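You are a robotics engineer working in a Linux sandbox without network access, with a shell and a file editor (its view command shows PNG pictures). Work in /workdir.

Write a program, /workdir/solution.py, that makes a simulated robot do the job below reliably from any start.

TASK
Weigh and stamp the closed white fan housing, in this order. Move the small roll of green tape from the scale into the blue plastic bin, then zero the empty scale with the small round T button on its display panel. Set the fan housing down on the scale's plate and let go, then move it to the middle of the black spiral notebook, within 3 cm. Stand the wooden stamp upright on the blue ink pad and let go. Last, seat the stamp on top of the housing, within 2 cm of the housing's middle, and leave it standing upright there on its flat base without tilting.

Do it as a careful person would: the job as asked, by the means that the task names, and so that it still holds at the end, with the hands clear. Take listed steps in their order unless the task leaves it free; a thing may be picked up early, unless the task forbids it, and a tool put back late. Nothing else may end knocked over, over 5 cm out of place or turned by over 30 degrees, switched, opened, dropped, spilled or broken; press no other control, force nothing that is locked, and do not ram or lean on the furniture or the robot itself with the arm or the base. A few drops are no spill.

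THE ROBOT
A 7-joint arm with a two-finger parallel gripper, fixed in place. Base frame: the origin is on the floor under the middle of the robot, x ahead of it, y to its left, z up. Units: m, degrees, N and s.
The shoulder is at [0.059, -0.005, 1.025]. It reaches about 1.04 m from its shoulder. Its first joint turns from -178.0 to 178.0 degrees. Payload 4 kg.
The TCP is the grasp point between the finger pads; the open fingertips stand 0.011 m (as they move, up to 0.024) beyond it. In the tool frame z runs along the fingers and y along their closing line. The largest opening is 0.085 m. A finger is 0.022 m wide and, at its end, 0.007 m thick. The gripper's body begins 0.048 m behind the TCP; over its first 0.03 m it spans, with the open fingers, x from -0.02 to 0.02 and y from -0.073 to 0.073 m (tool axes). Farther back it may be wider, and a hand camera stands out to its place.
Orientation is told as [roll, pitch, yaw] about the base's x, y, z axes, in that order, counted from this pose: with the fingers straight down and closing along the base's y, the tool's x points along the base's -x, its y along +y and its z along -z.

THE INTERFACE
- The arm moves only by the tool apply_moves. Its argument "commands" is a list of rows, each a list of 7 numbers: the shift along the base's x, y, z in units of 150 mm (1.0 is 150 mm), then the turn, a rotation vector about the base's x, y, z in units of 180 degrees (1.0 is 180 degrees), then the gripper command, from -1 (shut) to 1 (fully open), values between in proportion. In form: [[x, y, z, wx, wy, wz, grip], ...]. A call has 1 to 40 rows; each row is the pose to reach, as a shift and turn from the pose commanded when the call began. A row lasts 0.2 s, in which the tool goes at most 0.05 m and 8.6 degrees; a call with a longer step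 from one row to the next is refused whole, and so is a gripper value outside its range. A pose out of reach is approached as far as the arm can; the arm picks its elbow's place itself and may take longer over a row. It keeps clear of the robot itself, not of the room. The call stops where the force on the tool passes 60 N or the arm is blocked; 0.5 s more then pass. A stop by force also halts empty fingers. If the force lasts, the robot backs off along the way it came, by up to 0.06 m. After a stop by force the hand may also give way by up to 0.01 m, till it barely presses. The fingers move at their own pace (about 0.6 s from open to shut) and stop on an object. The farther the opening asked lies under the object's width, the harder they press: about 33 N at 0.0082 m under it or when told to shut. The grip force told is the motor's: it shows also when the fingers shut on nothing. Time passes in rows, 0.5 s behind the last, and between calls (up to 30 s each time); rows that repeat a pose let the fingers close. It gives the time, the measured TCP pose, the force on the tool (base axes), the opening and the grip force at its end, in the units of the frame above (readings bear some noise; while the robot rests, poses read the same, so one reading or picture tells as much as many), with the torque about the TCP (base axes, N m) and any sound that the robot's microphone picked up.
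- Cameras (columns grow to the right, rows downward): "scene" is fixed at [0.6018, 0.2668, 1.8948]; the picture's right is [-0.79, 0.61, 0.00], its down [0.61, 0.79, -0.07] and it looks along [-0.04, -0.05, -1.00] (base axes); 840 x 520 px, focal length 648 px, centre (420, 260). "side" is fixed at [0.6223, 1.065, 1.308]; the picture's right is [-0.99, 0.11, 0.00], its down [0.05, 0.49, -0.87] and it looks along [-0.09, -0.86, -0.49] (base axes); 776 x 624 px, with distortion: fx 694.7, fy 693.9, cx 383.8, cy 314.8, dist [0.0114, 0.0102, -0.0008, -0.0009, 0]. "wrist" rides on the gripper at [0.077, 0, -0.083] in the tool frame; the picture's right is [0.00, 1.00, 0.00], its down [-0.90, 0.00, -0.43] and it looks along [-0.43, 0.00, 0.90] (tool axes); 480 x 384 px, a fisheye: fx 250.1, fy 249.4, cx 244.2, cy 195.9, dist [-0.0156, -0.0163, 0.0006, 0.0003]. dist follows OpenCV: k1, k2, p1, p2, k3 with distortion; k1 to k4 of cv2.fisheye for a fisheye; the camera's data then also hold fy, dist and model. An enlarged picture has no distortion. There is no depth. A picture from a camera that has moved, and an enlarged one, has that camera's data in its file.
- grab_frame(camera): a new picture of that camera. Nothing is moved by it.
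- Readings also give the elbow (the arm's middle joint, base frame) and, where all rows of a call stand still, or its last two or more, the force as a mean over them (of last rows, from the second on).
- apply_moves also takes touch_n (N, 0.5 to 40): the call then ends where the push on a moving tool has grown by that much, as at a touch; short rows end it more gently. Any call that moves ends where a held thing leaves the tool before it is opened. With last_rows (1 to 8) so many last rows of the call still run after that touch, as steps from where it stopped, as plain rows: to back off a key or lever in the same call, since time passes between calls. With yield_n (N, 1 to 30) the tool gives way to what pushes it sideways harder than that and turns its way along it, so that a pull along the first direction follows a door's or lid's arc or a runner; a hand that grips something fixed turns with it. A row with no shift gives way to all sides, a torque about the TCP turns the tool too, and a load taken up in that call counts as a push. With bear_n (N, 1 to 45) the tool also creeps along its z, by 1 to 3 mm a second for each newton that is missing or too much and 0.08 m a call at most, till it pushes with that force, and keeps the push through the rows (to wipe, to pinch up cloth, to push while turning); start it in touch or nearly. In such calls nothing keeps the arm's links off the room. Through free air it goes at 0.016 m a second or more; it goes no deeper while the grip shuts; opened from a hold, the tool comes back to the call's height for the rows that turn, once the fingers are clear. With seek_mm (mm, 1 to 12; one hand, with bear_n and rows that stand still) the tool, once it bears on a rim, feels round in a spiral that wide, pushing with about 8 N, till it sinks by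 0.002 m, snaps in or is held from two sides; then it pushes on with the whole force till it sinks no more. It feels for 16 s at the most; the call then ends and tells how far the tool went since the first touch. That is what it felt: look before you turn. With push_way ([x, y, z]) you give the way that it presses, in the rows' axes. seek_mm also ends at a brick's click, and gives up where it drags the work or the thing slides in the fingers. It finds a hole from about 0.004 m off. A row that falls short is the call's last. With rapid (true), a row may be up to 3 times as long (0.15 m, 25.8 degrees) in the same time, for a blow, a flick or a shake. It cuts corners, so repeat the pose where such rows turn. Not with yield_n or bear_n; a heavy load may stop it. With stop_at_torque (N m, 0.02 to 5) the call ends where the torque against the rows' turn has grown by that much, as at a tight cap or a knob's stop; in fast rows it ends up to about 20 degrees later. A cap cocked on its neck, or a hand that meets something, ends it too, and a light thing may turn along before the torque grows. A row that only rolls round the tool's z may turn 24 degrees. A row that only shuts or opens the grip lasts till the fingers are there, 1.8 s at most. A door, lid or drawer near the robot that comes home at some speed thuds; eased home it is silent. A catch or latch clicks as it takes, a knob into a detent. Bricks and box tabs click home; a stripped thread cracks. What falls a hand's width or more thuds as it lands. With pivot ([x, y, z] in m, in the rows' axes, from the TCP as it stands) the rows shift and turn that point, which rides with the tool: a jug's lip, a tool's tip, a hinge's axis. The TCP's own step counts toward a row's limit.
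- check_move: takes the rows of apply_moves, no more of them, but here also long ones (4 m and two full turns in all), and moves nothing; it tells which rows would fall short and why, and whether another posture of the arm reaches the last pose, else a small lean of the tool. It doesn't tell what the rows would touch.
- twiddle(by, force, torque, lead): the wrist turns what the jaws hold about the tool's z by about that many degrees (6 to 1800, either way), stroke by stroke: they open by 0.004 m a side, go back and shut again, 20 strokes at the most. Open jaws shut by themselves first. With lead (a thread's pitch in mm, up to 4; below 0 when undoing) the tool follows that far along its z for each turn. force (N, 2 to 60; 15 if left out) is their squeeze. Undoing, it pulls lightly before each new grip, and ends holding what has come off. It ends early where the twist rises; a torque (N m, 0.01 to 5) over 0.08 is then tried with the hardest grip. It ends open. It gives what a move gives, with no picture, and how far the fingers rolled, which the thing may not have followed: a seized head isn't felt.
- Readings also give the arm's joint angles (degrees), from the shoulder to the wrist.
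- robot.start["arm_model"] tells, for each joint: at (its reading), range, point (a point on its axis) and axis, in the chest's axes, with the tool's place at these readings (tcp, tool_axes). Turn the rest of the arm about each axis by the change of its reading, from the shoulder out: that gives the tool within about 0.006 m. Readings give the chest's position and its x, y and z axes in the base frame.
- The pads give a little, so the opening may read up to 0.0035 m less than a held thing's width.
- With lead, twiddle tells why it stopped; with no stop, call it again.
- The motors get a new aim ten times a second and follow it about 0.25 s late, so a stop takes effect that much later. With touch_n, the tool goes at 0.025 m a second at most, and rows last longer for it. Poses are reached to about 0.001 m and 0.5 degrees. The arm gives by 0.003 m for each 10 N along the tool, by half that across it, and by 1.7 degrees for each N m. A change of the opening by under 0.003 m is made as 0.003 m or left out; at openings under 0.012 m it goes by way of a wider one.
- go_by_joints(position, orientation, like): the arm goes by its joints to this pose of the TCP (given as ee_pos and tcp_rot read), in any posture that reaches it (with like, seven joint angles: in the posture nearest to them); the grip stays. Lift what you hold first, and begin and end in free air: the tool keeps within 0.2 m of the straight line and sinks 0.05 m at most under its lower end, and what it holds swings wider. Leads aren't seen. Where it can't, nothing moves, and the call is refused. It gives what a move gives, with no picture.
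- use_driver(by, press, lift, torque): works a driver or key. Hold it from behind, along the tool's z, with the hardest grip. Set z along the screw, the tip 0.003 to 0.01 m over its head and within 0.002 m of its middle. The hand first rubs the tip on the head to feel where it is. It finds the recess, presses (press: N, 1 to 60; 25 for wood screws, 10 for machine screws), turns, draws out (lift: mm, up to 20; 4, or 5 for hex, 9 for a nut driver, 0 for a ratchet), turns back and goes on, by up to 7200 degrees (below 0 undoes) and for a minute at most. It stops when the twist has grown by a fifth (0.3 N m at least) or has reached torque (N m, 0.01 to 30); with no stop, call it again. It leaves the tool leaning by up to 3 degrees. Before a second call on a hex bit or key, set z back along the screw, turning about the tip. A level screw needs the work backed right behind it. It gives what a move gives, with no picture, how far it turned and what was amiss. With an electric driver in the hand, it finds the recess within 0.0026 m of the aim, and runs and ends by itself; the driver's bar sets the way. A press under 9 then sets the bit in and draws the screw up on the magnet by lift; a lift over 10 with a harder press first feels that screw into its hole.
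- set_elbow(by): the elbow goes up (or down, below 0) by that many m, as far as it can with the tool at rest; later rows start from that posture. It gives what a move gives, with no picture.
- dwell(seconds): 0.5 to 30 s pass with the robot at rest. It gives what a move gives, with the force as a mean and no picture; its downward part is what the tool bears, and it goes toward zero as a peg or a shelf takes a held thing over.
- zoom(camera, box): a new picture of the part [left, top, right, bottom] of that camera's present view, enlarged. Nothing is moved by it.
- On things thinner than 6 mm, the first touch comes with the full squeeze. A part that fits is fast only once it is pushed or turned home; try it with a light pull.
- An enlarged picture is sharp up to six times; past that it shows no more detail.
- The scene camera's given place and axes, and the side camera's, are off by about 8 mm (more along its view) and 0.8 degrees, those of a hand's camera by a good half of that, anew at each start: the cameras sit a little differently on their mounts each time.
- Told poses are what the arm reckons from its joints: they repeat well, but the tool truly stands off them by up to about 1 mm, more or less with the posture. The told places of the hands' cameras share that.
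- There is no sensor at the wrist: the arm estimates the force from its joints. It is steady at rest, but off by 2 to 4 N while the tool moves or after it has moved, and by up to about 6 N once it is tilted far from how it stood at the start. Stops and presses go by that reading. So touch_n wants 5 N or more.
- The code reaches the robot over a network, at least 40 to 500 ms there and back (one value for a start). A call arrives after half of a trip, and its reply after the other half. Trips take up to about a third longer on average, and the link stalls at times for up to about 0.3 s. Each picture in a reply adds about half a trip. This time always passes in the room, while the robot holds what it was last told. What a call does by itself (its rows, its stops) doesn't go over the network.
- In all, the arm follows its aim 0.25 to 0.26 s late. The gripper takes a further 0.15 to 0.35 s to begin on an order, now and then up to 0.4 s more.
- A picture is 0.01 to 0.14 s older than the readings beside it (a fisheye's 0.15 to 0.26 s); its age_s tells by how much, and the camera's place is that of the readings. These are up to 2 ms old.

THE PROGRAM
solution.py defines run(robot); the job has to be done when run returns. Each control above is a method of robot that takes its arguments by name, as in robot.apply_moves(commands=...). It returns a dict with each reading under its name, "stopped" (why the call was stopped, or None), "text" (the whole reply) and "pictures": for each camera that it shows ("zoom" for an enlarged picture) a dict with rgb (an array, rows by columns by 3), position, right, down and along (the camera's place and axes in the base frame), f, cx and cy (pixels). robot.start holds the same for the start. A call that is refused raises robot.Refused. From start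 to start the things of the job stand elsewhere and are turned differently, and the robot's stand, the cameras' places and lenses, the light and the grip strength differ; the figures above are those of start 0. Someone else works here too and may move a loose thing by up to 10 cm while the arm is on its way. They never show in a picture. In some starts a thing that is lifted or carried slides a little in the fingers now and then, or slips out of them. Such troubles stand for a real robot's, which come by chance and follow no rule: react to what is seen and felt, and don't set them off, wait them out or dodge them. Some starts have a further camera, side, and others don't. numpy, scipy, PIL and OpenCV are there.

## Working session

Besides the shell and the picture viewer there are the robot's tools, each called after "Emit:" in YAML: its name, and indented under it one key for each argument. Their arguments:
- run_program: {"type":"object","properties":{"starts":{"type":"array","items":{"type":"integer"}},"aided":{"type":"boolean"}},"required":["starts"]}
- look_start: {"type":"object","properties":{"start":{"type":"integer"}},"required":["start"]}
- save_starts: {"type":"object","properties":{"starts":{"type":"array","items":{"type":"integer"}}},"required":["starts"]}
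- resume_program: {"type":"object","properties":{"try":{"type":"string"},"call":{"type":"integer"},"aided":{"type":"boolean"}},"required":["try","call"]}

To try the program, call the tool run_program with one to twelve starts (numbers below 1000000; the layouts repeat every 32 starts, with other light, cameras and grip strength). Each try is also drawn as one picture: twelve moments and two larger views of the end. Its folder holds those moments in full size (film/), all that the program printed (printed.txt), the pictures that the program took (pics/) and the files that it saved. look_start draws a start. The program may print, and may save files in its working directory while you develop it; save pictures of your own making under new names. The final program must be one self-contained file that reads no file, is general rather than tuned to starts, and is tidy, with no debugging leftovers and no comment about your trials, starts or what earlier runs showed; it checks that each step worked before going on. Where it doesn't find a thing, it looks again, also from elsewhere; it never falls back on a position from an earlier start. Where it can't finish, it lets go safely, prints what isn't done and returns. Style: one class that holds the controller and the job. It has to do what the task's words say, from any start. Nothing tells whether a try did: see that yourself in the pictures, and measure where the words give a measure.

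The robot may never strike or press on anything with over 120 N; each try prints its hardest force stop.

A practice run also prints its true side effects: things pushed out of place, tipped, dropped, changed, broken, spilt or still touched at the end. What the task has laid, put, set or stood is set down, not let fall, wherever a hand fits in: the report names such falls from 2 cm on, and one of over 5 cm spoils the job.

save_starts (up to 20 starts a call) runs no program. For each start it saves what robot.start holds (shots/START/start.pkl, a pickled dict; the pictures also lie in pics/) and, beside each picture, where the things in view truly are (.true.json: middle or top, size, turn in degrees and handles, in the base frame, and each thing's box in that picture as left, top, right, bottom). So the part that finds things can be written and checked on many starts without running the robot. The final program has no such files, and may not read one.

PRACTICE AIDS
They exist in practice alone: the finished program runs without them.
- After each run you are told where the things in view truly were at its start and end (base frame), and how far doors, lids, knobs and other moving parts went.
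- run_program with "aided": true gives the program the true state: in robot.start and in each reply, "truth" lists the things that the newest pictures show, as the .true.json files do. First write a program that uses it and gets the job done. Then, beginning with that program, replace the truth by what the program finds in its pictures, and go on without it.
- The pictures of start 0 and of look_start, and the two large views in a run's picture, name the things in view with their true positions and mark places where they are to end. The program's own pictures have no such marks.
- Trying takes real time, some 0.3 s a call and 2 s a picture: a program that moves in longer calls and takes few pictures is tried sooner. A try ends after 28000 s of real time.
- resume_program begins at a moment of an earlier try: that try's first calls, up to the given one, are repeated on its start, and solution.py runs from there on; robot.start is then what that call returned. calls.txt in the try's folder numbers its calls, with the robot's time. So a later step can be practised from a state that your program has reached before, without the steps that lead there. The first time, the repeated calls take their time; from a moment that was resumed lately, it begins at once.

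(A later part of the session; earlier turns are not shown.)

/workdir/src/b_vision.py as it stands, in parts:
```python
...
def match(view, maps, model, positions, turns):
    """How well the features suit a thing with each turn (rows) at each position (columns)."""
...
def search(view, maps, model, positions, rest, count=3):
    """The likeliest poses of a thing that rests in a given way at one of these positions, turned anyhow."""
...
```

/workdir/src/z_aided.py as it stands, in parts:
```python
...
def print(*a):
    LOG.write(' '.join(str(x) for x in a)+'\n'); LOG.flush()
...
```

View /workdir/runs/008_start15/film.png

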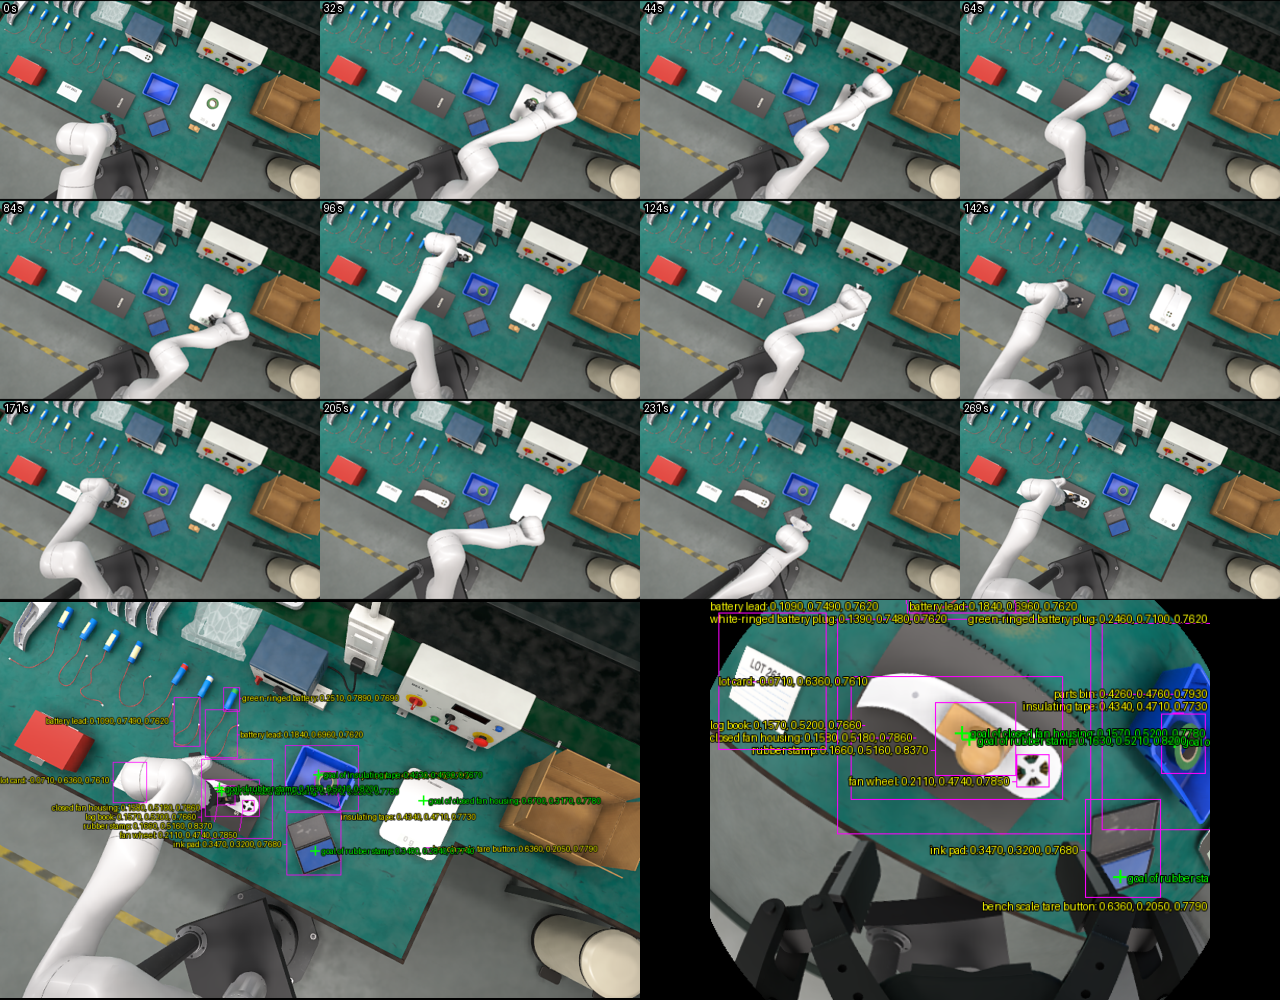

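Emit:
run_program:
  starts: [1,2,3,4,5,6,7,8,9,10,11,12]
  aided: true

```text
start 1: the program ran to its end; ended at 266 s after 122 calls; force stops 0; side effects: none; picture: runs/009_start1/film.png
truly, at the start (base frame, m): insulating tape middle [0.748, 0.0, 0.787], turned -90.0 degrees; parts bin middle [0.629, 0.225, 0.793], turned 88.0 degrees; bench scale tare button middle [0.644, -0.055, 0.779], slid to -0.0 (shut 0.0, open 0.002); closed fan housing middle [0.688, 0.407, 0.773], turned -90.0 degrees; bench scale pan top [0.748, 0.0, 0.778], turned -90.0 degrees; log book middle [0.449, 0.497, 0.766], turned -113.0 degrees; rubber stamp middle [0.432, 0.15, 0.798], turned -90.0 degrees; ink pad top [0.504, -0.034, 0.774], turned 99.0 degrees
truly, at the end (base frame, m): insulating tape middle [0.647, 0.224, 0.773], turned -20.0 degrees; parts bin middle [0.629, 0.225, 0.793], turned 88.0 degrees; bench scale tare button middle [0.644, -0.055, 0.779], slid to -0.0 (shut 0.0, open 0.002); closed fan housing middle [0.449, 0.496, 0.786], turned 172.0 degrees; bench scale pan top [0.748, 0.0, 0.778], turned -90.0 degrees; log book middle [0.449, 0.497, 0.766], turned -113.0 degrees; rubber stamp middle [0.443, 0.494, 0.837], turned 172.0 degrees; ink pad top [0.504, -0.034, 0.774], turned 99.0 degrees; fan wheel middle [0.38, 0.5, 0.785], turned to 1.3 degrees (shut 0.0, open 360.0); battery lead middle [0.672, 0.612, 0.762]; lot card middle [0.45, 0.75, 0.761], turned -90.0 degrees; green-ringed battery plug middle [0.727, 0.578, 0.762], turned -53.0 degrees; battery lead middle [0.657, 0.702, 0.762]; green-ringed battery middle [0.785, 0.63, 0.769], turned -177.0 degrees
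truly, parts that move: bench scale tare button slides from 0 (shut) to 2 (open) mm: -0 at the start, -0 to 2 on the way, -0 at the end; speed dial turns from -50 (shut) to 50 (open) degrees: 0 at the start, 0 to 0 on the way, 0 at the end; reset button slides from 0 (shut) to 4 (open) mm: -0 at the start, -0 to -0 on the way, -0 at the end; emergency stop slides from 0 (shut) to 5 (open) mm: 0 at the start, 0 to 0 on the way, 0 at the end; stop button slides from 0 (shut) to 4 (open) mm: -0 at the start, -0 to -0 on the way, -0 at the end; packing carton left flap turns from 0 (shut) to 130 (open) degrees: 100 at the start, 100 to 100 on the way, 100 at the end; start button slides from 0 (shut) to 4 (open) mm: -0 at the start, -0 to -0 on the way, -0 at the end; fan wheel turns from 0 (shut) to 360 (open) degrees: 0 at the start, 0 to 1.3 on the way, 1.3 at the end
The job is done.

start 2: the program ran to its end; ended at 247 s after 117 calls; force stops 0; side effects: none; picture: runs/009_start2/film.png
truly, at the start (base frame, m): insulating tape middle [0.529, 0.458, 0.787], turned -45.0 degrees; parts bin middle [0.405, 0.646, 0.793], turned 61.0 degrees; bench scale tare button middle [0.494, 0.346, 0.779], slid to -0.0 (shut 0.0, open 0.002); closed fan housing middle [0.142, 0.707, 0.773], turned -45.0 degrees; bench scale pan top [0.529, 0.458, 0.778], turned -45.0 degrees; log book middle [0.012, 0.527, 0.766], turned 36.0 degrees; rubber stamp middle [0.209, 0.428, 0.798], turned -45.0 degrees; ink pad top [0.255, 0.213, 0.774], turned -38.0 degrees; ink pad middle [0.277, 0.242, 0.768], turned -38.0 degrees
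truly, at the end (base frame, m): insulating tape middle [0.418, 0.637, 0.773], turned -46.0 degrees; parts bin middle [0.405, 0.646, 0.793], turned 60.0 degrees; bench scale tare button middle [0.494, 0.346, 0.779], slid to -0.0 (shut 0.0, open 0.002); closed fan housing middle [0.014, 0.528, 0.786], turned -54.0 degrees; bench scale pan top [0.529, 0.458, 0.778], turned -45.0 degrees; log book middle [0.012, 0.527, 0.766], turned 36.0 degrees; rubber stamp middle [0.021, 0.526, 0.837], turned -54.0 degrees; ink pad top [0.255, 0.213, 0.774], turned -38.0 degrees; fan wheel middle [0.059, 0.475, 0.785], turned to 0.6 degrees (shut 0.0, open 360.0); battery lead middle [0.043, 0.837, 0.762]; ink pad middle [0.277, 0.242, 0.768], turned -38.0 degrees; lot card middle [-0.212, 0.778, 0.761], turned -45.0 degrees; battery lead middle [-0.032, 0.891, 0.762]
truly, parts that move: bench scale tare button slides from 0 (shut) to 2 (open) mm: -0 at the start, -0 to 2 on the way, -0 at the end; packing carton left flap turns from 0 (shut) to 130 (open) degrees: 100 at the start, 100 to 100 on the way, 100 at the end; reset button slides from 0 (shut) to 4 (open) mm: -0 at the start, -0 to -0 on the way, -0 at the end; emergency stop slides from 0 (shut) to 5 (open) mm: 0 at the start, 0 to 0 on the way, 0 at the end; speed dial turns from -50 (shut) to 50 (open) degrees: 0 at the start, 0 to 0 on the way, 0 at the end; stop button slides from 0 (shut) to 4 (open) mm: -0 at the start, -0 to -0 on the way, -0 at the end; start button slides from 0 (shut) to 4 (open) mm: -0 at the start, -0 to -0 on the way, -0 at the end; main switch turns from 0 (shut) to 90 (open) degrees: 0 at the start, 0 to 0 on the way, 0 at the end
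The job is done.

start 3: the program ran to its end; ended at 278 s after 125 calls; force stops 0; side effects: none; picture: runs/009_start3/film.png
truly, at the start (base frame, m): insulating tape middle [0.748, 0.0, 0.787], turned -90.0 degrees; parts bin middle [0.564, 0.222, 0.793], turned -1.0 degrees; bench scale tare button middle [0.644, -0.055, 0.779], slid to -0.0 (shut 0.0, open 0.002); closed fan housing middle [0.535, 0.666, 0.773], turned -90.0 degrees; bench scale pan top [0.748, 0.0, 0.778], turned -90.0 degrees; log book middle [0.404, 0.421, 0.766], turned 2.0 degrees; rubber stamp middle [0.669, 0.345, 0.798], turned -90.0 degrees; ink pad top [0.4, -0.107, 0.774], turned 11.0 degrees; ink pad middle [0.393, -0.071, 0.768], turned 11.0 degrees
truly, at the end (base frame, m): insulating tape middle [0.563, 0.206, 0.773], turned -89.0 degrees; parts bin middle [0.564, 0.222, 0.793], turned -1.0 degrees; bench scale tare button middle [0.644, -0.055, 0.779], slid to -0.0 (shut 0.0, open 0.002); closed fan housing middle [0.407, 0.419, 0.786], turned -87.0 degrees; bench scale pan top [0.748, 0.0, 0.778], turned -90.0 degrees; log book middle [0.404, 0.421, 0.766], turned 2.0 degrees; rubber stamp middle [0.411, 0.414, 0.837], turned -86.0 degrees; ink pad top [0.4, -0.107, 0.774], turned 11.0 degrees; fan wheel middle [0.417, 0.35, 0.785], turned to 2.0 degrees (shut 0.0, open 360.0); battery lead middle [0.672, 0.612, 0.762]; lot card middle [0.45, 0.75, 0.761], turned -90.0 degrees; battery lead middle [0.657, 0.702, 0.762]
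truly, parts that move: bench scale tare button slides from 0 (shut) to 2 (open) mm: -0 at the start, -0 to 2 on the way, -0 at the end; packing carton left flap turns from 0 (shut) to 130 (open) degrees: 100 at the start, 100 to 100 on the way, 100 at the end; speed dial turns from -50 (shut) to 50 (open) degrees: 0 at the start, 0 to 0 on the way, 0 at the end; emergency stop slides from 0 (shut) to 5 (open) mm: 0 at the start, 0 to 0 on the way, 0 at the end; stop button slides from 0 (shut) to 4 (open) mm: -0 at the start, -0 to -0 on the way, -0 at the end; start button slides from 0 (shut) to 4 (open) mm: -0 at the start, -0 to -0 on the way, -0 at the end; main switch turns from 0 (shut) to 90 (open) degrees: 0 at the start, 0 to 0 on the way, 0 at the end; packing carton front flap turns from 0 (shut) to 130 (open) degrees: 105 at the start, 105 to 105 on the way, 105 at the end
The job is done.

start 4: the program ran to its end; ended at 253 s after 117 calls; force stops 0; side effects: none; picture: runs/009_start4/film.png
truly, at the start (base frame, m): insulating tape middle [0.698, 0.0, 0.787], turned -90.0 degrees; parts bin middle [0.68, 0.261, 0.793], turned 166.0 degrees; bench scale tare button middle [0.594, -0.055, 0.779], slid to -0.0 (shut 0.0, open 0.002); closed fan housing middle [0.721, 0.477, 0.773], turned -90.0 degrees; bench scale pan top [0.698, 0.0, 0.778], turned -90.0 degrees; log book middle [0.386, 0.454, 0.766], turned 68.0 degrees; rubber stamp middle [0.536, 0.096, 0.798], turned -90.0 degrees; ink pad top [0.385, 0.098, 0.774], turned 172.0 degrees; ink pad middle [0.38, 0.062, 0.768], turned 172.0 degrees; bench scale middle [0.68, 0.0, 0.769], turned -90.0 degrees
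truly, at the end (base frame, m): insulating tape middle [0.678, 0.253, 0.773], turned -95.0 degrees; parts bin middle [0.68, 0.261, 0.793], turned 166.0 degrees; bench scale tare button middle [0.594, -0.055, 0.779], slid to -0.0 (shut 0.0, open 0.002); closed fan housing middle [0.385, 0.458, 0.786], turned 173.0 degrees; bench scale pan top [0.698, 0.0, 0.778], turned -90.0 degrees; log book middle [0.386, 0.454, 0.766], turned 68.0 degrees; rubber stamp middle [0.377, 0.455, 0.837], turned 172.0 degrees; ink pad top [0.385, 0.098, 0.774], turned 172.0 degrees; fan wheel middle [0.315, 0.461, 0.785], turned to 1.6 degrees (shut 0.0, open 360.0); battery lead middle [0.622, 0.612, 0.762]; lot card middle [0.4, 0.75, 0.761], turned -90.0 degrees; green-ringed battery plug middle [0.677, 0.578, 0.762], turned -53.0 degrees; ink pad middle [0.38, 0.062, 0.768], turned 172.0 degrees
truly, parts that move: bench scale tare button slides from 0 (shut) to 2 (open) mm: -0 at the start, -0 to 2 on the way, -0 at the end; reset button slides from 0 (shut) to 4 (open) mm: -0 at the start, -0 to -0 on the way, -0 at the end; speed dial turns from -50 (shut) to 50 (open) degrees: 0 at the start, 0 to 0 on the way, 0 at the end; packing carton left flap turns from 0 (shut) to 130 (open) degrees: 100 at the start, 100 to 100 on the way, 100 at the end; emergency stop slides from 0 (shut) to 5 (open) mm: 0 at the start, 0 to 0 on the way, 0 at the end; stop button slides from 0 (shut) to 4 (open) mm: -0 at the start, -0 to -0 on the way, -0 at the end; start button slides from 0 (shut) to 4 (open) mm: -0 at the start, -0 to -0 on the way, -0 at the end; main switch turns from 0 (shut) to 90 (open) degrees: 0 at the start, 0 to 0 on the way, 0 at the end
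The job is done.

start 5: the program ran to its end; ended at 287 s after 123 calls; force stops 0; side effects: none; picture: runs/009_start5/film.png
truly, at the start (base frame, m): insulating tape middle [0.698, 0.0, 0.787], turned -90.0 degrees; parts bin middle [0.595, 0.3, 0.793], turned -56.0 degrees; bench scale tare button middle [0.594, -0.055, 0.779], slid to -0.0 (shut 0.0, open 0.002); closed fan housing middle [0.432, 0.327, 0.773], turned -90.0 degrees; bench scale pan top [0.698, 0.0, 0.778], turned -90.0 degrees; log book middle [0.398, 0.544, 0.766], turned 75.0 degrees; rubber stamp middle [0.324, 0.147, 0.798], turned -90.0 degrees; ink pad top [0.468, -0.046, 0.774], turned 6.0 degrees; ink pad middle [0.464, -0.01, 0.768], turned 6.0 degrees; bench scale middle [0.68, 0.0, 0.769], turned -90.0 degrees; fan wheel middle [0.437, 0.258, 0.772], turned to -0.0 degrees (shut 0.0, open 360.0)
truly, at the end (base frame, m): insulating tape middle [0.602, 0.304, 0.773], turned -171.0 degrees; parts bin middle [0.595, 0.3, 0.793], turned -56.0 degrees; bench scale tare button middle [0.594, -0.055, 0.779], slid to -0.0 (shut 0.0, open 0.002); closed fan housing middle [0.398, 0.545, 0.786], turned -180.0 degrees; bench scale pan top [0.698, 0.0, 0.778], turned -90.0 degrees; log book middle [0.398, 0.544, 0.766], turned 75.0 degrees; rubber stamp middle [0.391, 0.541, 0.837], turned -180.0 degrees; ink pad top [0.468, -0.046, 0.774], turned 6.0 degrees; fan wheel middle [0.329, 0.54, 0.785], turned to 2.4 degrees (shut 0.0, open 360.0); lot card middle [0.4, 0.75, 0.761], turned -90.0 degrees; battery lead middle [0.622, 0.612, 0.762]; battery lead middle [0.607, 0.702, 0.762]; white-ringed battery plug middle [0.627, 0.68, 0.762], turned 20.0 degrees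; green-ringed battery plug middle [0.677, 0.578, 0.762], turned -53.0 degrees; battery lead middle [0.611, 0.799, 0.762]; green-ringed battery middle [0.735, 0.63, 0.769], turned -177.0 degrees
truly, parts that move: bench scale tare button slides from 0 (shut) to 2 (open) mm: -0 at the start, -0 to 2 on the way, -0 at the end; fan wheel turns from 0 (shut) to 360 (open) degrees: -0 at the start, -0 to 2.4 on the way, 2.4 at the end; reset button slides from 0 (shut) to 4 (open) mm: -0 at the start, -0 to -0 on the way, -0 at the end; speed dial turns from -50 (shut) to 50 (open) degrees: 0 at the start, 0 to 0 on the way, 0 at the end; emergency stop slides from 0 (shut) to 5 (open) mm: 0 at the start, 0 to 0 on the way, 0 at the end; packing carton left flap turns from 0 (shut) to 130 (open) degrees: 100 at the start, 100 to 100 on the way, 100 at the end; stop button slides from 0 (shut) to 4 (open) mm: -0 at the start, -0 to -0 on the way, -0 at the end; start button slides from 0 (shut) to 4 (open) mm: -0 at the start, -0 to -0 on the way, -0 at the end
The job is done.

start 6: the program ran to its end; ended at 289 s after 121 calls; force stops 0; side effects: none; picture: runs/009_start6/film.png
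truly, at the start (base frame, m): insulating tape middle [0.748, 0.0, 0.787], turned -90.0 degrees; parts bin middle [0.812, 0.197, 0.793], turned -1.0 degrees; bench scale tare button middle [0.644, -0.055, 0.779], slid to -0.0 (shut 0.0, open 0.002); closed fan housing middle [0.629, 0.405, 0.773], turned -90.0 degrees; bench scale pan top [0.748, 0.0, 0.778], turned -90.0 degrees; log book middle [0.431, 0.584, 0.766], turned 99.0 degrees; rubber stamp middle [0.419, 0.153, 0.798], turned -90.0 degrees; ink pad top [0.475, -0.095, 0.774], turned 40.0 degrees; fan wheel middle [0.634, 0.336, 0.772], turned to 0.0 degrees (shut 0.0, open 360.0)
truly, at the end (base frame, m): insulating tape middle [0.803, 0.206, 0.773], turned -82.0 degrees; parts bin middle [0.812, 0.197, 0.793], turned -1.0 degrees; bench scale tare button middle [0.644, -0.055, 0.779], slid to -0.0 (shut 0.0, open 0.002); closed fan housing middle [0.43, 0.588, 0.786], turned -170.0 degrees; bench scale pan top [0.748, 0.0, 0.778], turned -90.0 degrees; log book middle [0.431, 0.584, 0.766], turned 99.0 degrees; rubber stamp middle [0.424, 0.584, 0.837], turned -170.0 degrees; ink pad top [0.475, -0.095, 0.774], turned 40.0 degrees; fan wheel middle [0.363, 0.571, 0.785], turned to 1.0 degrees (shut 0.0, open 360.0); lot card middle [0.45, 0.75, 0.761], turned -90.0 degrees; battery lead middle [0.672, 0.612, 0.762]; battery lead middle [0.657, 0.702, 0.762]; white-ringed battery plug middle [0.677, 0.68, 0.762], turned 20.0 degrees; green-ringed battery plug middle [0.727, 0.578, 0.762], turned -53.0 degrees; battery lead middle [0.661, 0.799, 0.762]; green-ringed battery middle [0.785, 0.63, 0.769], turned -177.0 degrees
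truly, parts that move: bench scale tare button slides from 0 (shut) to 2 (open) mm: -0 at the start, -0 to 2 on the way, -0 at the end; fan wheel turns from 0 (shut) to 360 (open) degrees: 0 at the start, 0 to 1 on the way, 1 at the end; speed dial turns from -50 (shut) to 50 (open) degrees: 0 at the start, 0 to 0 on the way, 0 at the end; reset button slides from 0 (shut) to 4 (open) mm: -0 at the start, -0 to -0 on the way, -0 at the end; packing carton left flap turns from 0 (shut) to 130 (open) degrees: 100 at the start, 100 to 100 on the way, 100 at the end; emergency stop slides from 0 (shut) to 5 (open) mm: 0 at the start, 0 to 0 on the way, 0 at the end; stop button slides from 0 (shut) to 4 (open) mm: -0 at the start, -0 to -0 on the way, -0 at the end; start button slides from 0 (shut) to 4 (open) mm: -0 at the start, -0 to -0 on the way, -0 at the end
The job is done.

start 7: the program ran to its end; ended at 250 s after 117 calls; force stops 0; side effects: none; picture: runs/009_start7/film.png
truly, at the start (base frame, m): insulating tape middle [0.529, 0.458, 0.787], turned -45.0 degrees; parts bin middle [0.373, 0.69, 0.793], turned 43.0 degrees; bench scale tare button middle [0.494, 0.346, 0.779], slid to -0.0 (shut 0.0, open 0.002); closed fan housing middle [0.163, 0.68, 0.773], turned -45.0 degrees; bench scale pan top [0.529, 0.458, 0.778], turned -45.0 degrees; log book middle [0.011, 0.527, 0.766], turned -119.0 degrees; rubber stamp middle [0.32, 0.465, 0.798], turned -45.0 degrees; ink pad top [0.339, 0.229, 0.774], turned 167.0 degrees; ink pad middle [0.331, 0.194, 0.768], turned 167.0 degrees
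truly, at the end (base frame, m): insulating tape middle [0.366, 0.694, 0.773], turned -94.0 degrees; parts bin middle [0.373, 0.69, 0.793], turned 43.0 degrees; bench scale tare button middle [0.494, 0.346, 0.779], slid to -0.0 (shut 0.0, open 0.002); closed fan housing middle [0.011, 0.525, 0.786], turned -30.0 degrees; bench scale pan top [0.529, 0.458, 0.778], turned -45.0 degrees; log book middle [0.011, 0.527, 0.766], turned -119.0 degrees; rubber stamp middle [0.018, 0.526, 0.837], turned -29.0 degrees; ink pad top [0.339, 0.229, 0.774], turned 167.0 degrees; fan wheel middle [0.074, 0.495, 0.785], turned to 0.2 degrees (shut 0.0, open 360.0); battery lead middle [0.043, 0.837, 0.762]; lot card middle [-0.212, 0.778, 0.761], turned -45.0 degrees; green-ringed battery plug middle [0.105, 0.852, 0.762], turned -8.0 degrees; white-ringed battery plug middle [-0.002, 0.889, 0.762], turned 65.0 degrees; battery lead middle [-0.032, 0.891, 0.762]
truly, parts that move: bench scale tare button slides from 0 (shut) to 2 (open) mm: -0 at the start, -0 to 2 on the way, -0 at the end; packing carton left flap turns from 0 (shut) to 130 (open) degrees: 100 at the start, 100 to 100 on the way, 100 at the end; reset button slides from 0 (shut) to 4 (open) mm: -0 at the start, -0 to -0 on the way, -0 at the end; emergency stop slides from 0 (shut) to 5 (open) mm: 0 at the start, 0 to 0 on the way, 0 at the end; speed dial turns from -50 (shut) to 50 (open) degrees: 0 at the start, 0 to 0 on the way, 0 at the end; stop button slides from 0 (shut) to 4 (open) mm: -0 at the start, -0 to -0 on the way, -0 at the end; start button slides from 0 (shut) to 4 (open) mm: -0 at the start, -0 to -0 on the way, -0 at the end; fan wheel turns from 0 (shut) to 360 (open) degrees: 0 at the start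, 0 to 0.8 on the way, 0.2 at the end
The job is done.

start 8: the program ran to its end; ended at 288 s after 126 calls; force stops 0; side effects: none; picture: runs/009_start8/film.png
truly, at the start (base frame, m): insulating tape middle [0.698, -0.05, 0.787], turned -90.0 degrees; parts bin middle [0.71, 0.184, 0.793], turned -110.0 degrees; bench scale tare button middle [0.594, -0.105, 0.779], slid to -0.0 (shut 0.0, open 0.002); closed fan housing middle [0.649, 0.388, 0.773], turned -90.0 degrees; bench scale pan top [0.698, -0.05, 0.778], turned -90.0 degrees; log book middle [0.382, 0.476, 0.766], turned -103.0 degrees; rubber stamp middle [0.471, 0.291, 0.798], turned -90.0 degrees; ink pad top [0.331, 0.145, 0.774], turned -58.0 degrees; ink pad middle [0.362, 0.164, 0.768], turned -58.0 degrees; bench scale middle [0.68, -0.05, 0.769], turned -90.0 degrees
truly, at the end (base frame, m): insulating tape middle [0.718, 0.181, 0.773], turned -33.0 degrees; parts bin middle [0.71, 0.184, 0.793], turned -110.0 degrees; bench scale tare button middle [0.594, -0.105, 0.779], slid to -0.0 (shut 0.0, open 0.002); closed fan housing middle [0.382, 0.475, 0.786], turned -178.0 degrees; bench scale pan top [0.698, -0.05, 0.778], turned -90.0 degrees; log book middle [0.382, 0.476, 0.766], turned -103.0 degrees; rubber stamp middle [0.375, 0.471, 0.837], turned -178.0 degrees; ink pad top [0.331, 0.145, 0.774], turned -58.0 degrees; fan wheel middle [0.312, 0.468, 0.785], turned to 1.1 degrees (shut 0.0, open 360.0); lot card middle [0.4, 0.7, 0.761], turned -90.0 degrees; battery lead middle [0.622, 0.562, 0.762]; ink pad middle [0.362, 0.164, 0.768], turned -58.0 degrees; battery lead middle [0.607, 0.652, 0.762]; green-ringed battery plug middle [0.677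, 0.528, 0.762], turned -53.0 degrees; battery lead middle [0.611, 0.749, 0.762]; green-ringed battery middle [0.735, 0.58, 0.769], turned -177.0 degrees
truly, parts that move: bench scale tare button slides from 0 (shut) to 2 (open) mm: -0 at the start, -0 to 2 on the way, -0 at the end; packing carton left flap turns from 0 (shut) to 130 (open) degrees: 100 at the start, 100 to 100 on the way, 100 at the end; reset button slides from 0 (shut) to 4 (open) mm: -0 at the start, -0 to -0 on the way, -0 at the end; speed dial turns from -50 (shut) to 50 (open) degrees: 0 at the start, 0 to 0 on the way, 0 at the end; emergency stop slides from 0 (shut) to 5 (open) mm: 0 at the start, 0 to 0 on the way, 0 at the end; stop button slides from 0 (shut) to 4 (open) mm: -0 at the start, -0 to -0 on the way, -0 at the end; start button slides from 0 (shut) to 4 (open) mm: -0 at the start, -0 to -0 on the way, -0 at the end; main switch turns from 0 (shut) to 90 (open) degrees: 0 at the start, 0 to 0 on the way, 0 at the end
The job is done.

start 9: the program ran to its end; ended at 255 s after 117 calls; force stops 0; side effects: none; picture: runs/009_start9/film.png
truly, at the start (base frame, m): insulating tape middle [0.748, 0.05, 0.787], turned -90.0 degrees; parts bin middle [0.79, 0.308, 0.793], turned 99.0 degrees; bench scale tare button middle [0.644, -0.005, 0.779], slid to -0.0 (shut 0.0, open 0.002); closed fan housing middle [0.615, 0.518, 0.773], turned -90.0 degrees; bench scale pan top [0.748, 0.05, 0.778], turned -90.0 degrees; log book middle [0.438, 0.631, 0.766], turned -92.0 degrees; rubber stamp middle [0.618, 0.201, 0.798], turned -90.0 degrees; ink pad top [0.522, 0.118, 0.774], turned 58.0 degrees
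truly, at the end (base frame, m): insulating tape middle [0.776, 0.315, 0.773], turned -5.0 degrees; parts bin middle [0.79, 0.308, 0.793], turned 99.0 degrees; bench scale tare button middle [0.644, -0.005, 0.779], slid to -0.0 (shut 0.0, open 0.002); closed fan housing middle [0.438, 0.63, 0.786], turned -167.0 degrees; bench scale pan top [0.748, 0.05, 0.778], turned -90.0 degrees; log book middle [0.438, 0.631, 0.766], turned -92.0 degrees; rubber stamp middle [0.432, 0.625, 0.837], turned -167.0 degrees; ink pad top [0.522, 0.118, 0.774], turned 58.0 degrees; fan wheel middle [0.371, 0.608, 0.785], turned to 0.4 degrees (shut 0.0, open 360.0); lot card middle [0.45, 0.8, 0.761], turned -90.0 degrees; battery lead middle [0.672, 0.662, 0.762]; battery lead middle [0.657, 0.752, 0.762]; white-ringed battery plug middle [0.678, 0.73, 0.762], turned 20.0 degrees; green-ringed battery plug middle [0.727, 0.628, 0.762], turned -53.0 degrees; battery lead middle [0.661, 0.849, 0.762]; green-ringed battery middle [0.785, 0.68, 0.769], turned -177.0 degrees
truly, parts that move: bench scale tare button slides from 0 (shut) to 2 (open) mm: -0 at the start, -0 to 2 on the way, -0 at the end; speed dial turns from -50 (shut) to 50 (open) degrees: 0 at the start, 0 to 0 on the way, 0 at the end; reset button slides from 0 (shut) to 4 (open) mm: -0 at the start, -0 to -0 on the way, -0 at the end; emergency stop slides from 0 (shut) to 5 (open) mm: 0 at the start, 0 to 0 on the way, 0 at the end; packing carton left flap turns from 0 (shut) to 130 (open) degrees: 100 at the start, 100 to 100 on the way, 100 at the end; stop button slides from 0 (shut) to 4 (open) mm: -0 at the start, -0 to -0 on the way, -0 at the end; start button slides from 0 (shut) to 4 (open) mm: -0 at the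 start, -0 to -0 on the way, -0 at the end; main switch turns from 0 (shut) to 90 (open) degrees: 0 at the start, 0 to 0 on the way, 0 at the end
The job is done.

start 10: the program ran to its end; ended at 294 s after 132 calls; force stops 0; side effects: none; picture: runs/009_start10/film.png
truly, at the start (base frame, m): insulating tape middle [0.698, 0.0, 0.787], turned -90.0 degrees; parts bin middle [0.753, 0.235, 0.793], turned 178.0 degrees; bench scale tare button middle [0.594, -0.055, 0.779], slid to -0.0 (shut 0.0, open 0.002); closed fan housing middle [0.63, 0.474, 0.773], turned -90.0 degrees; bench scale pan top [0.698, 0.0, 0.778], turned -90.0 degrees; log book middle [0.394, 0.446, 0.766], turned -156.0 degrees; rubber stamp middle [0.305, 0.162, 0.798], turned -90.0 degrees; ink pad top [0.472, 0.22, 0.774], turned -91.0 degrees
truly, at the end (base frame, m): insulating tape middle [0.754, 0.225, 0.773], turned -64.0 degrees; parts bin middle [0.753, 0.235, 0.793], turned 178.0 degrees; bench scale tare button middle [0.594, -0.055, 0.779], slid to -0.0 (shut 0.0, open 0.002); closed fan housing middle [0.394, 0.447, 0.786], turned -81.0 degrees; bench scale pan top [0.698, 0.0, 0.778], turned -90.0 degrees; log book middle [0.394, 0.446, 0.766], turned -156.0 degrees; rubber stamp middle [0.399, 0.441, 0.837], turned -81.0 degrees; ink pad top [0.472, 0.22, 0.774], turned -91.0 degrees; fan wheel middle [0.41, 0.379, 0.785], turned to -3.4 degrees (shut 0.0, open 360.0); ink pad middle [0.508, 0.22, 0.768], turned -91.0 degrees; battery lead middle [0.622, 0.612, 0.762]; lot card middle [0.4, 0.75, 0.761], turned -90.0 degrees; battery lead middle [0.607, 0.702, 0.762]
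truly, parts that move: bench scale tare button slides from 0 (shut) to 2 (open) mm: -0 at the start, -0 to 2 on the way, -0 at the end; speed dial turns from -50 (shut) to 50 (open) degrees: 0 at the start, 0 to 0 on the way, 0 at the end; reset button slides from 0 (shut) to 4 (open) mm: -0 at the start, -0 to -0 on the way, -0 at the end; emergency stop slides from 0 (shut) to 5 (open) mm: 0 at the start, 0 to 0 on the way, 0 at the end; stop button slides from 0 (shut) to 4 (open) mm: -0 at the start, -0 to -0 on the way, -0 at the end; main switch turns from 0 (shut) to 90 (open) degrees: 0 at the start, 0 to 0 on the way, 0 at the end; start button slides from 0 (shut) to 4 (open) mm: -0 at the start, -0 to -0 on the way, -0 at the end; packing carton left flap turns from 0 (shut) to 130 (open) degrees: 100 at the start, 100 to 100 on the way, 100 at the end
The housing slipped out of the fingers.
The job is done.

start 11: the program ran to its end; ended at 261 s after 120 calls; force stops 0; side effects: none; picture: runs/009_start11/film.png
truly, at the start (base frame, m): insulating tape middle [0.529, 0.529, 0.787], turned -45.0 degrees; parts bin middle [0.347, 0.642, 0.793], turned 13.0 degrees; bench scale tare button middle [0.494, 0.416, 0.779], slid to -0.0 (shut 0.0, open 0.002); closed fan housing middle [0.157, 0.781, 0.773], turned -45.0 degrees; bench scale pan top [0.529, 0.529, 0.778], turned -45.0 degrees; log book middle [-0.008, 0.658, 0.766], turned 16.0 degrees; rubber stamp middle [0.164, 0.393, 0.798], turned -45.0 degrees; ink pad top [0.375, 0.245, 0.774], turned 74.0 degrees; ink pad middle [0.34, 0.255, 0.768], turned 74.0 degrees; fan wheel middle [0.21, 0.736, 0.772], turned to 0.0 degrees (shut 0.0, open 360.0)
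truly, at the end (base frame, m): insulating tape middle [0.346, 0.65, 0.773], turned -22.0 degrees; parts bin middle [0.347, 0.642, 0.793], turned 13.0 degrees; bench scale tare button middle [0.494, 0.416, 0.779], slid to -0.0 (shut 0.0, open 0.002); closed fan housing middle [-0.007, 0.659, 0.786], turned -74.0 degrees; bench scale pan top [0.529, 0.529, 0.778], turned -45.0 degrees; log book middle [-0.008, 0.658, 0.766], turned 16.0 degrees; rubber stamp middle [-0.001, 0.654, 0.837], turned -74.0 degrees; ink pad top [0.375, 0.245, 0.774], turned 74.0 degrees; fan wheel middle [0.017, 0.594, 0.785], turned to 1.5 degrees (shut 0.0, open 360.0); battery lead middle [0.043, 0.908, 0.762]; lot card middle [-0.212, 0.849, 0.761], turned -45.0 degrees; green-ringed battery plug middle [0.105, 0.922, 0.762], turned -8.0 degrees; battery lead middle [-0.032, 0.961, 0.762]; green-ringed battery middle [0.11, 1.001, 0.769], turned -132.0 degrees
truly, parts that move: bench scale tare button slides from 0 (shut) to 2 (open) mm: -0 at the start, -0 to 2 on the way, -0 at the end; fan wheel turns from 0 (shut) to 360 (open) degrees: 0 at the start, 0 to 1.6 on the way, 1.5 at the end; emergency stop slides from 0 (shut) to 5 (open) mm: 0 at the start, 0 to 0 on the way, 0 at the end; packing carton left flap turns from 0 (shut) to 130 (open) degrees: 100 at the start, 100 to 100 on the way, 100 at the end; stop button slides from 0 (shut) to 4 (open) mm: -0 at the start, -0 to -0 on the way, -0 at the end; packing carton front flap turns from 0 (shut) to 130 (open) degrees: 105 at the start, 105 to 105 on the way, 105 at the end; run button slides from 0 (shut) to 4 (open) mm: -0 at the start, -0 to -0 on the way, -0 at the end; mode dial turns from -60 (shut) to 60 (open)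 degrees: -60 at the start, -60 to -60 on the way, -60 at the end
The job is done.

start 12: the program ran to its end; ended at 245 s after 116 calls; force stops 0; side effects: none; picture: runs/009_start12/film.png
truly, at the start (base frame, m): insulating tape middle [0.564, 0.494, 0.787], turned -45.0 degrees; parts bin middle [0.386, 0.745, 0.793], turned -44.0 degrees; bench scale tare button middle [0.529, 0.381, 0.779], slid to -0.0 (shut 0.0, open 0.002); closed fan housing middle [0.204, 0.663, 0.773], turned -45.0 degrees; bench scale pan top [0.564, 0.494, 0.778], turned -45.0 degrees; log book middle [0.034, 0.583, 0.766], turned -13.0 degrees; rubber stamp middle [0.229, 0.496, 0.798], turned -45.0 degrees; ink pad top [0.413, 0.271, 0.774], turned 2.0 degrees; ink pad middle [0.411, 0.307, 0.768], turned 2.0 degrees; packing carton front flap middle [0.822, 0.285, 0.896], turned to 105.0 degrees (shut 0.0, open 130.0); bench scale middle [0.551, 0.481, 0.769], turned -45.0 degrees
truly, at the end (base frame, m): insulating tape middle [0.376, 0.731, 0.773], turned 12.0 degrees; parts bin middle [0.386, 0.745, 0.793], turned -44.0 degrees; bench scale tare button middle [0.529, 0.381, 0.779], slid to -0.0 (shut 0.0, open 0.002); closed fan housing middle [0.036, 0.583, 0.786], turned -103.0 degrees; bench scale pan top [0.564, 0.494, 0.778], turned -45.0 degrees; log book middle [0.034, 0.583, 0.766], turned -13.0 degrees; rubber stamp middle [0.039, 0.575, 0.837], turned -102.0 degrees; ink pad top [0.413, 0.271, 0.774], turned 2.0 degrees; fan wheel middle [0.026, 0.514, 0.785], turned to 0.9 degrees (shut 0.0, open 360.0); battery lead middle [0.078, 0.872, 0.762]; lot card middle [-0.177, 0.813, 0.761], turned -45.0 degrees; battery lead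 middle [0.003, 0.926, 0.762]
truly, parts that move: bench scale tare button slides from 0 (shut) to 2 (open) mm: -0 at the start, -0 to 2 on the way, -0 at the end; packing carton front flap turns from 0 (shut) to 130 (open) degrees: 105 at the start, 105 to 105 on the way, 105 at the end; packing carton left flap turns from 0 (shut) to 130 (open) degrees: 100 at the start, 100 to 100 on the way, 100 at the end; emergency stop slides from 0 (shut) to 5 (open) mm: 0 at the start, 0 to 0 on the way, 0 at the end; speed dial turns from -50 (shut) to 50 (open) degrees: 0 at the start, 0 to 0 on the way, 0 at the end; stop button slides from 0 (shut) to 4 (open) mm: -0 at the start, -0 to -0 on the way, -0 at the end; start button slides from 0 (shut) to 4 (open) mm: -0 at the start, -0 to -0 on the way, -0 at the end; main switch turns from 0 (shut) to 90 (open) degrees: 0 at the start, 0 to 0 on the way, 0 at the end
The job is done.
```

```bash
cd /workdir && cat > dev/sum.py <<'EOF'
import sys,re,glob,collections,numpy as np
mins=collections.defaultdict(list)
for d in sys.argv[1:]:
    L=open(d+'/dev.txt').read().split('\n')
    out=[]
    for l in L:
        m=re.match(r'find (\w+) pic(\d+) \[([^\]]*)\]',l)
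        if m and 'NOTFOUND' not in l:
            mins[m[1]].append((max(map(float,m[3].split())),d.split('/')[-1],int(m[2])))
        if re.search(r'NOTFOUND|BIGERR|FAIL|UNSEATED|CRASH|left the tool|track \w+ False',l) or ('STOP' in l and "'touch_n': 5" not in l): out.append(l[:230])
    print('==',d)
    for o in out: print('   ',o)
for k,v in mins.items(): print(k,sorted(v)[:6])
EOF
python3 dev/sum.py runs/009_start*
```

```text
== runs/009_start1
      #31 t=84.4 n=18 {'touch_n': 7} ee=[0.6438, -0.0546, 0.8025] err=[0.6 0.1 6. ] w=0.0 F=[0.8, -1.6, 3.2] j=[13, 55, 38, 74, -35, 62, 24] STOP stopped in row 15: the force on the tool changed by as much as was asked; the commanded 
== runs/009_start10
      #31 t=87.0 n=18 {'touch_n': 7} ee=[0.5943, -0.0551, 0.8017] err=[ 0.4 -0.1  6.2] w=0.0 F=[0.3, 0.5, 1.4] j=[17, 51, 41, 86, -38, 57, 29] STOP stopped in row 16: the force on the tool changed by as much as was asked; the commande
      #64 t=160.5 n=27  ee=[0.6446, 0.0658, 0.8966] err=[ 243.4 -368.8   70.6] w=0.0364 F=[1.4, -1.2, -0.2] j=[26, 49, 41, 68, -31, 73, 30] STOP stopped in row 8: the held thing left the tool; the commanded pose is now the measured on
    put housing PUTFAIL
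    find pad pic26 [1.64 1.15 0.94 1.57] 0.4s at [0.4707 0.2197 0.7545] yaw -91 tilt 0 d=6.8 ERR [-1.3 -0.3 -5.5] truetilt 0 BIGERR
    find pad pic34 [1.66 1.   0.89 1.61] 0.4s at [0.4712 0.2211 0.754 ] yaw -91 tilt 0 d=1.6 ERR [-0.8  1.1 -6. ] truetilt 0 BIGERR
== runs/009_start11
      #30 t=72.6 n=18 {'touch_n': 7} ee=[0.4937, 0.4166, 0.8036] err=[ 0.  -0.   7.6] w=0.0 F=[-1.7, 0.8, 2.8] j=[57, 55, 28, 70, -25, 61, 16] STOP stopped in row 15: the force on the tool changed by as much as was asked; the commande
== runs/009_start12
      #30 t=76.0 n=18 {'touch_n': 7} ee=[0.529, 0.3805, 0.8029] err=[0.6 0.1 6.5] w=0.0 F=[-0.5, -0.1, 2.3] j=[38, 53, -3, 68, 3, 58, -1] STOP stopped in row 14: the force on the tool changed by as much as was asked; the commanded po 
== runs/009_start2
      #30 t=72.1 n=19 {'touch_n': 7} ee=[0.4939, 0.3461, 0.8025] err=[ 0.3 -0.2  6.8] w=0.0 F=[-0.4, -0.6, 2.3] j=[48, 48, 18, 82, -17, 53, 13] STOP stopped in row 16: the force on the tool changed by as much as was asked; the command
== runs/009_start3
      #31 t=77.6 n=19 {'touch_n': 7} ee=[0.6428, -0.0539, 0.8018] err=[0.2 0.2 6.1] w=0.0 F=[1.6, 0.3, 2.1] j=[-17, 53, -23, 73, 21, 58, -14] STOP stopped in row 16: the force on the tool changed by as much as was asked; the commanded
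    find notebook pic22 [1.   1.13 1.22 1.13] 0.5s at [0.4086 0.4204 0.7577] yaw -178 tilt 0 d=180.0 ERR [ 4.6 -0.6 -1.8] truetilt 0 BIGERR
    find notebook pic24 [1.35 1.19 1.15 1.35] 0.3s at [0.4085 0.4206 0.758 ] yaw -178 tilt 0 d=0.9 ERR [ 4.5 -0.4 -1.5] truetilt 0 BIGERR
== runs/009_start4
      #31 t=86.0 n=18 {'touch_n': 7} ee=[0.5968, -0.0546, 0.8023] err=[ 0.7 -0.3  5.2] w=0.0 F=[-0.3, 0.8, 3.3] j=[-11, 46, -9, 85, 8, 49, -6] STOP stopped in row 17: the force on the tool changed by as much as was asked; the commande
== runs/009_start5
      #33 t=103.7 n=18 {'touch_n': 7} ee=[0.5925, -0.0547, 0.8031] err=[-0.1  0.2  6.7] w=0.0 F=[-1.2, 1.2, 2.3] j=[6, 46, 20, 86, -18, 50, 14] STOP stopped in row 15: the force on the tool changed by as much as was asked; the command
== runs/009_start6
      #31 t=92.8 n=18 {'touch_n': 7} ee=[0.6469, -0.0551, 0.8037] err=[ 0.2 -0.   6.5] w=0.0 F=[0.1, 1.5, 2.2] j=[14, 56, 40, 74, -36, 63, 24] STOP stopped in row 17: the force on the tool changed by as much as was asked; the commande
== runs/009_start7
      #30 t=76.2 n=19 {'touch_n': 7} ee=[0.4926, 0.3459, 0.8033] err=[0.4 0.  7. ] w=0.0 F=[-0.4, -1.3, 3.2] j=[53, 49, 25, 82, -23, 54, 18] STOP stopped in row 15: the force on the tool changed by as much as was asked; the commanded 
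    find pad pic27 [1.69 1.12 0.93 1.69] 0.3s at [0.3375 0.2301 0.7549] yaw 167 tilt 0 d=2.7 ERR [-1.5  1.1 -5.1] truetilt 0 BIGERR
== runs/009_start8
    pick tape PICKFAIL
      #40 t=103.1 n=19 {'touch_n': 7} ee=[0.5931, -0.1049, 0.8033] err=[-0.  -0.2  6.7] w=0.0 F=[0.1, 0.3, 3.9] j=[1, 47, 21, 85, -20, 52, 15] STOP stopped in row 16: the force on the tool changed by as much as was asked; the commande
== runs/009_start9
      #31 t=85.5 n=18 {'touch_n': 7} ee=[0.6432, -0.0049, 0.8031] err=[-0.2 -0.1  6.5] w=0.0 F=[-0.8, -1.1, 2.7] j=[16, 54, 34, 75, -31, 60, 21] STOP stopped in row 16: the force on the tool changed by as much as was asked; the comman
scale [(1.49, '009_start5', 14), (1.56, '009_start4', 0), (1.61, '009_start5', 9), (1.61, '009_start6', 0), (1.67, '009_start5', 0), (1.68, '009_start7', 9)]
notebook [(1.22, '009_start3', 22), (1.23, '009_start7', 0), (1.26, '009_start3', 19), (1.26, '009_start3', 23), (1.27, '009_start3', 26), (1.29, '009_start10', 17)]
pad [(1.48, '009_start9', 0), (1.49, '009_start10', 0), (1.61, '009_start11', 0), (1.61, '009_start12', 0), (1.61, '009_start5', 0), (1.62, '009_start3', 0)]
bin [(1.51, '009_start7', 5), (1.54, '009_start11', 5), (1.55, '009_start4', 5), (1.61, '009_start10', 5), (1.63, '009_start7', 0), (1.65, '009_start8', 8)]
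housing [(1.35, '009_start4', 19), (1.4, '009_start2', 35), (1.42, '009_start4', 18), (1.43, '009_start11', 15), (1.43, '009_start4', 15), (1.45, '009_start12', 15)]
tape [(1.6, '009_start7', 0), (1.64, '009_start2', 0), (1.78, '009_start10', 0), (1.78, '009_start8', 4), (1.8, '009_start11', 4), (1.8, '009_start6', 0)]
stamp [(1.57, '009_start9', 24), (1.61, '009_start4', 24), (1.62, '009_start7', 24), (1.65, '009_start3', 0), (1.68, '009_start10', 31), (1.68, '009_start5', 28)]
```

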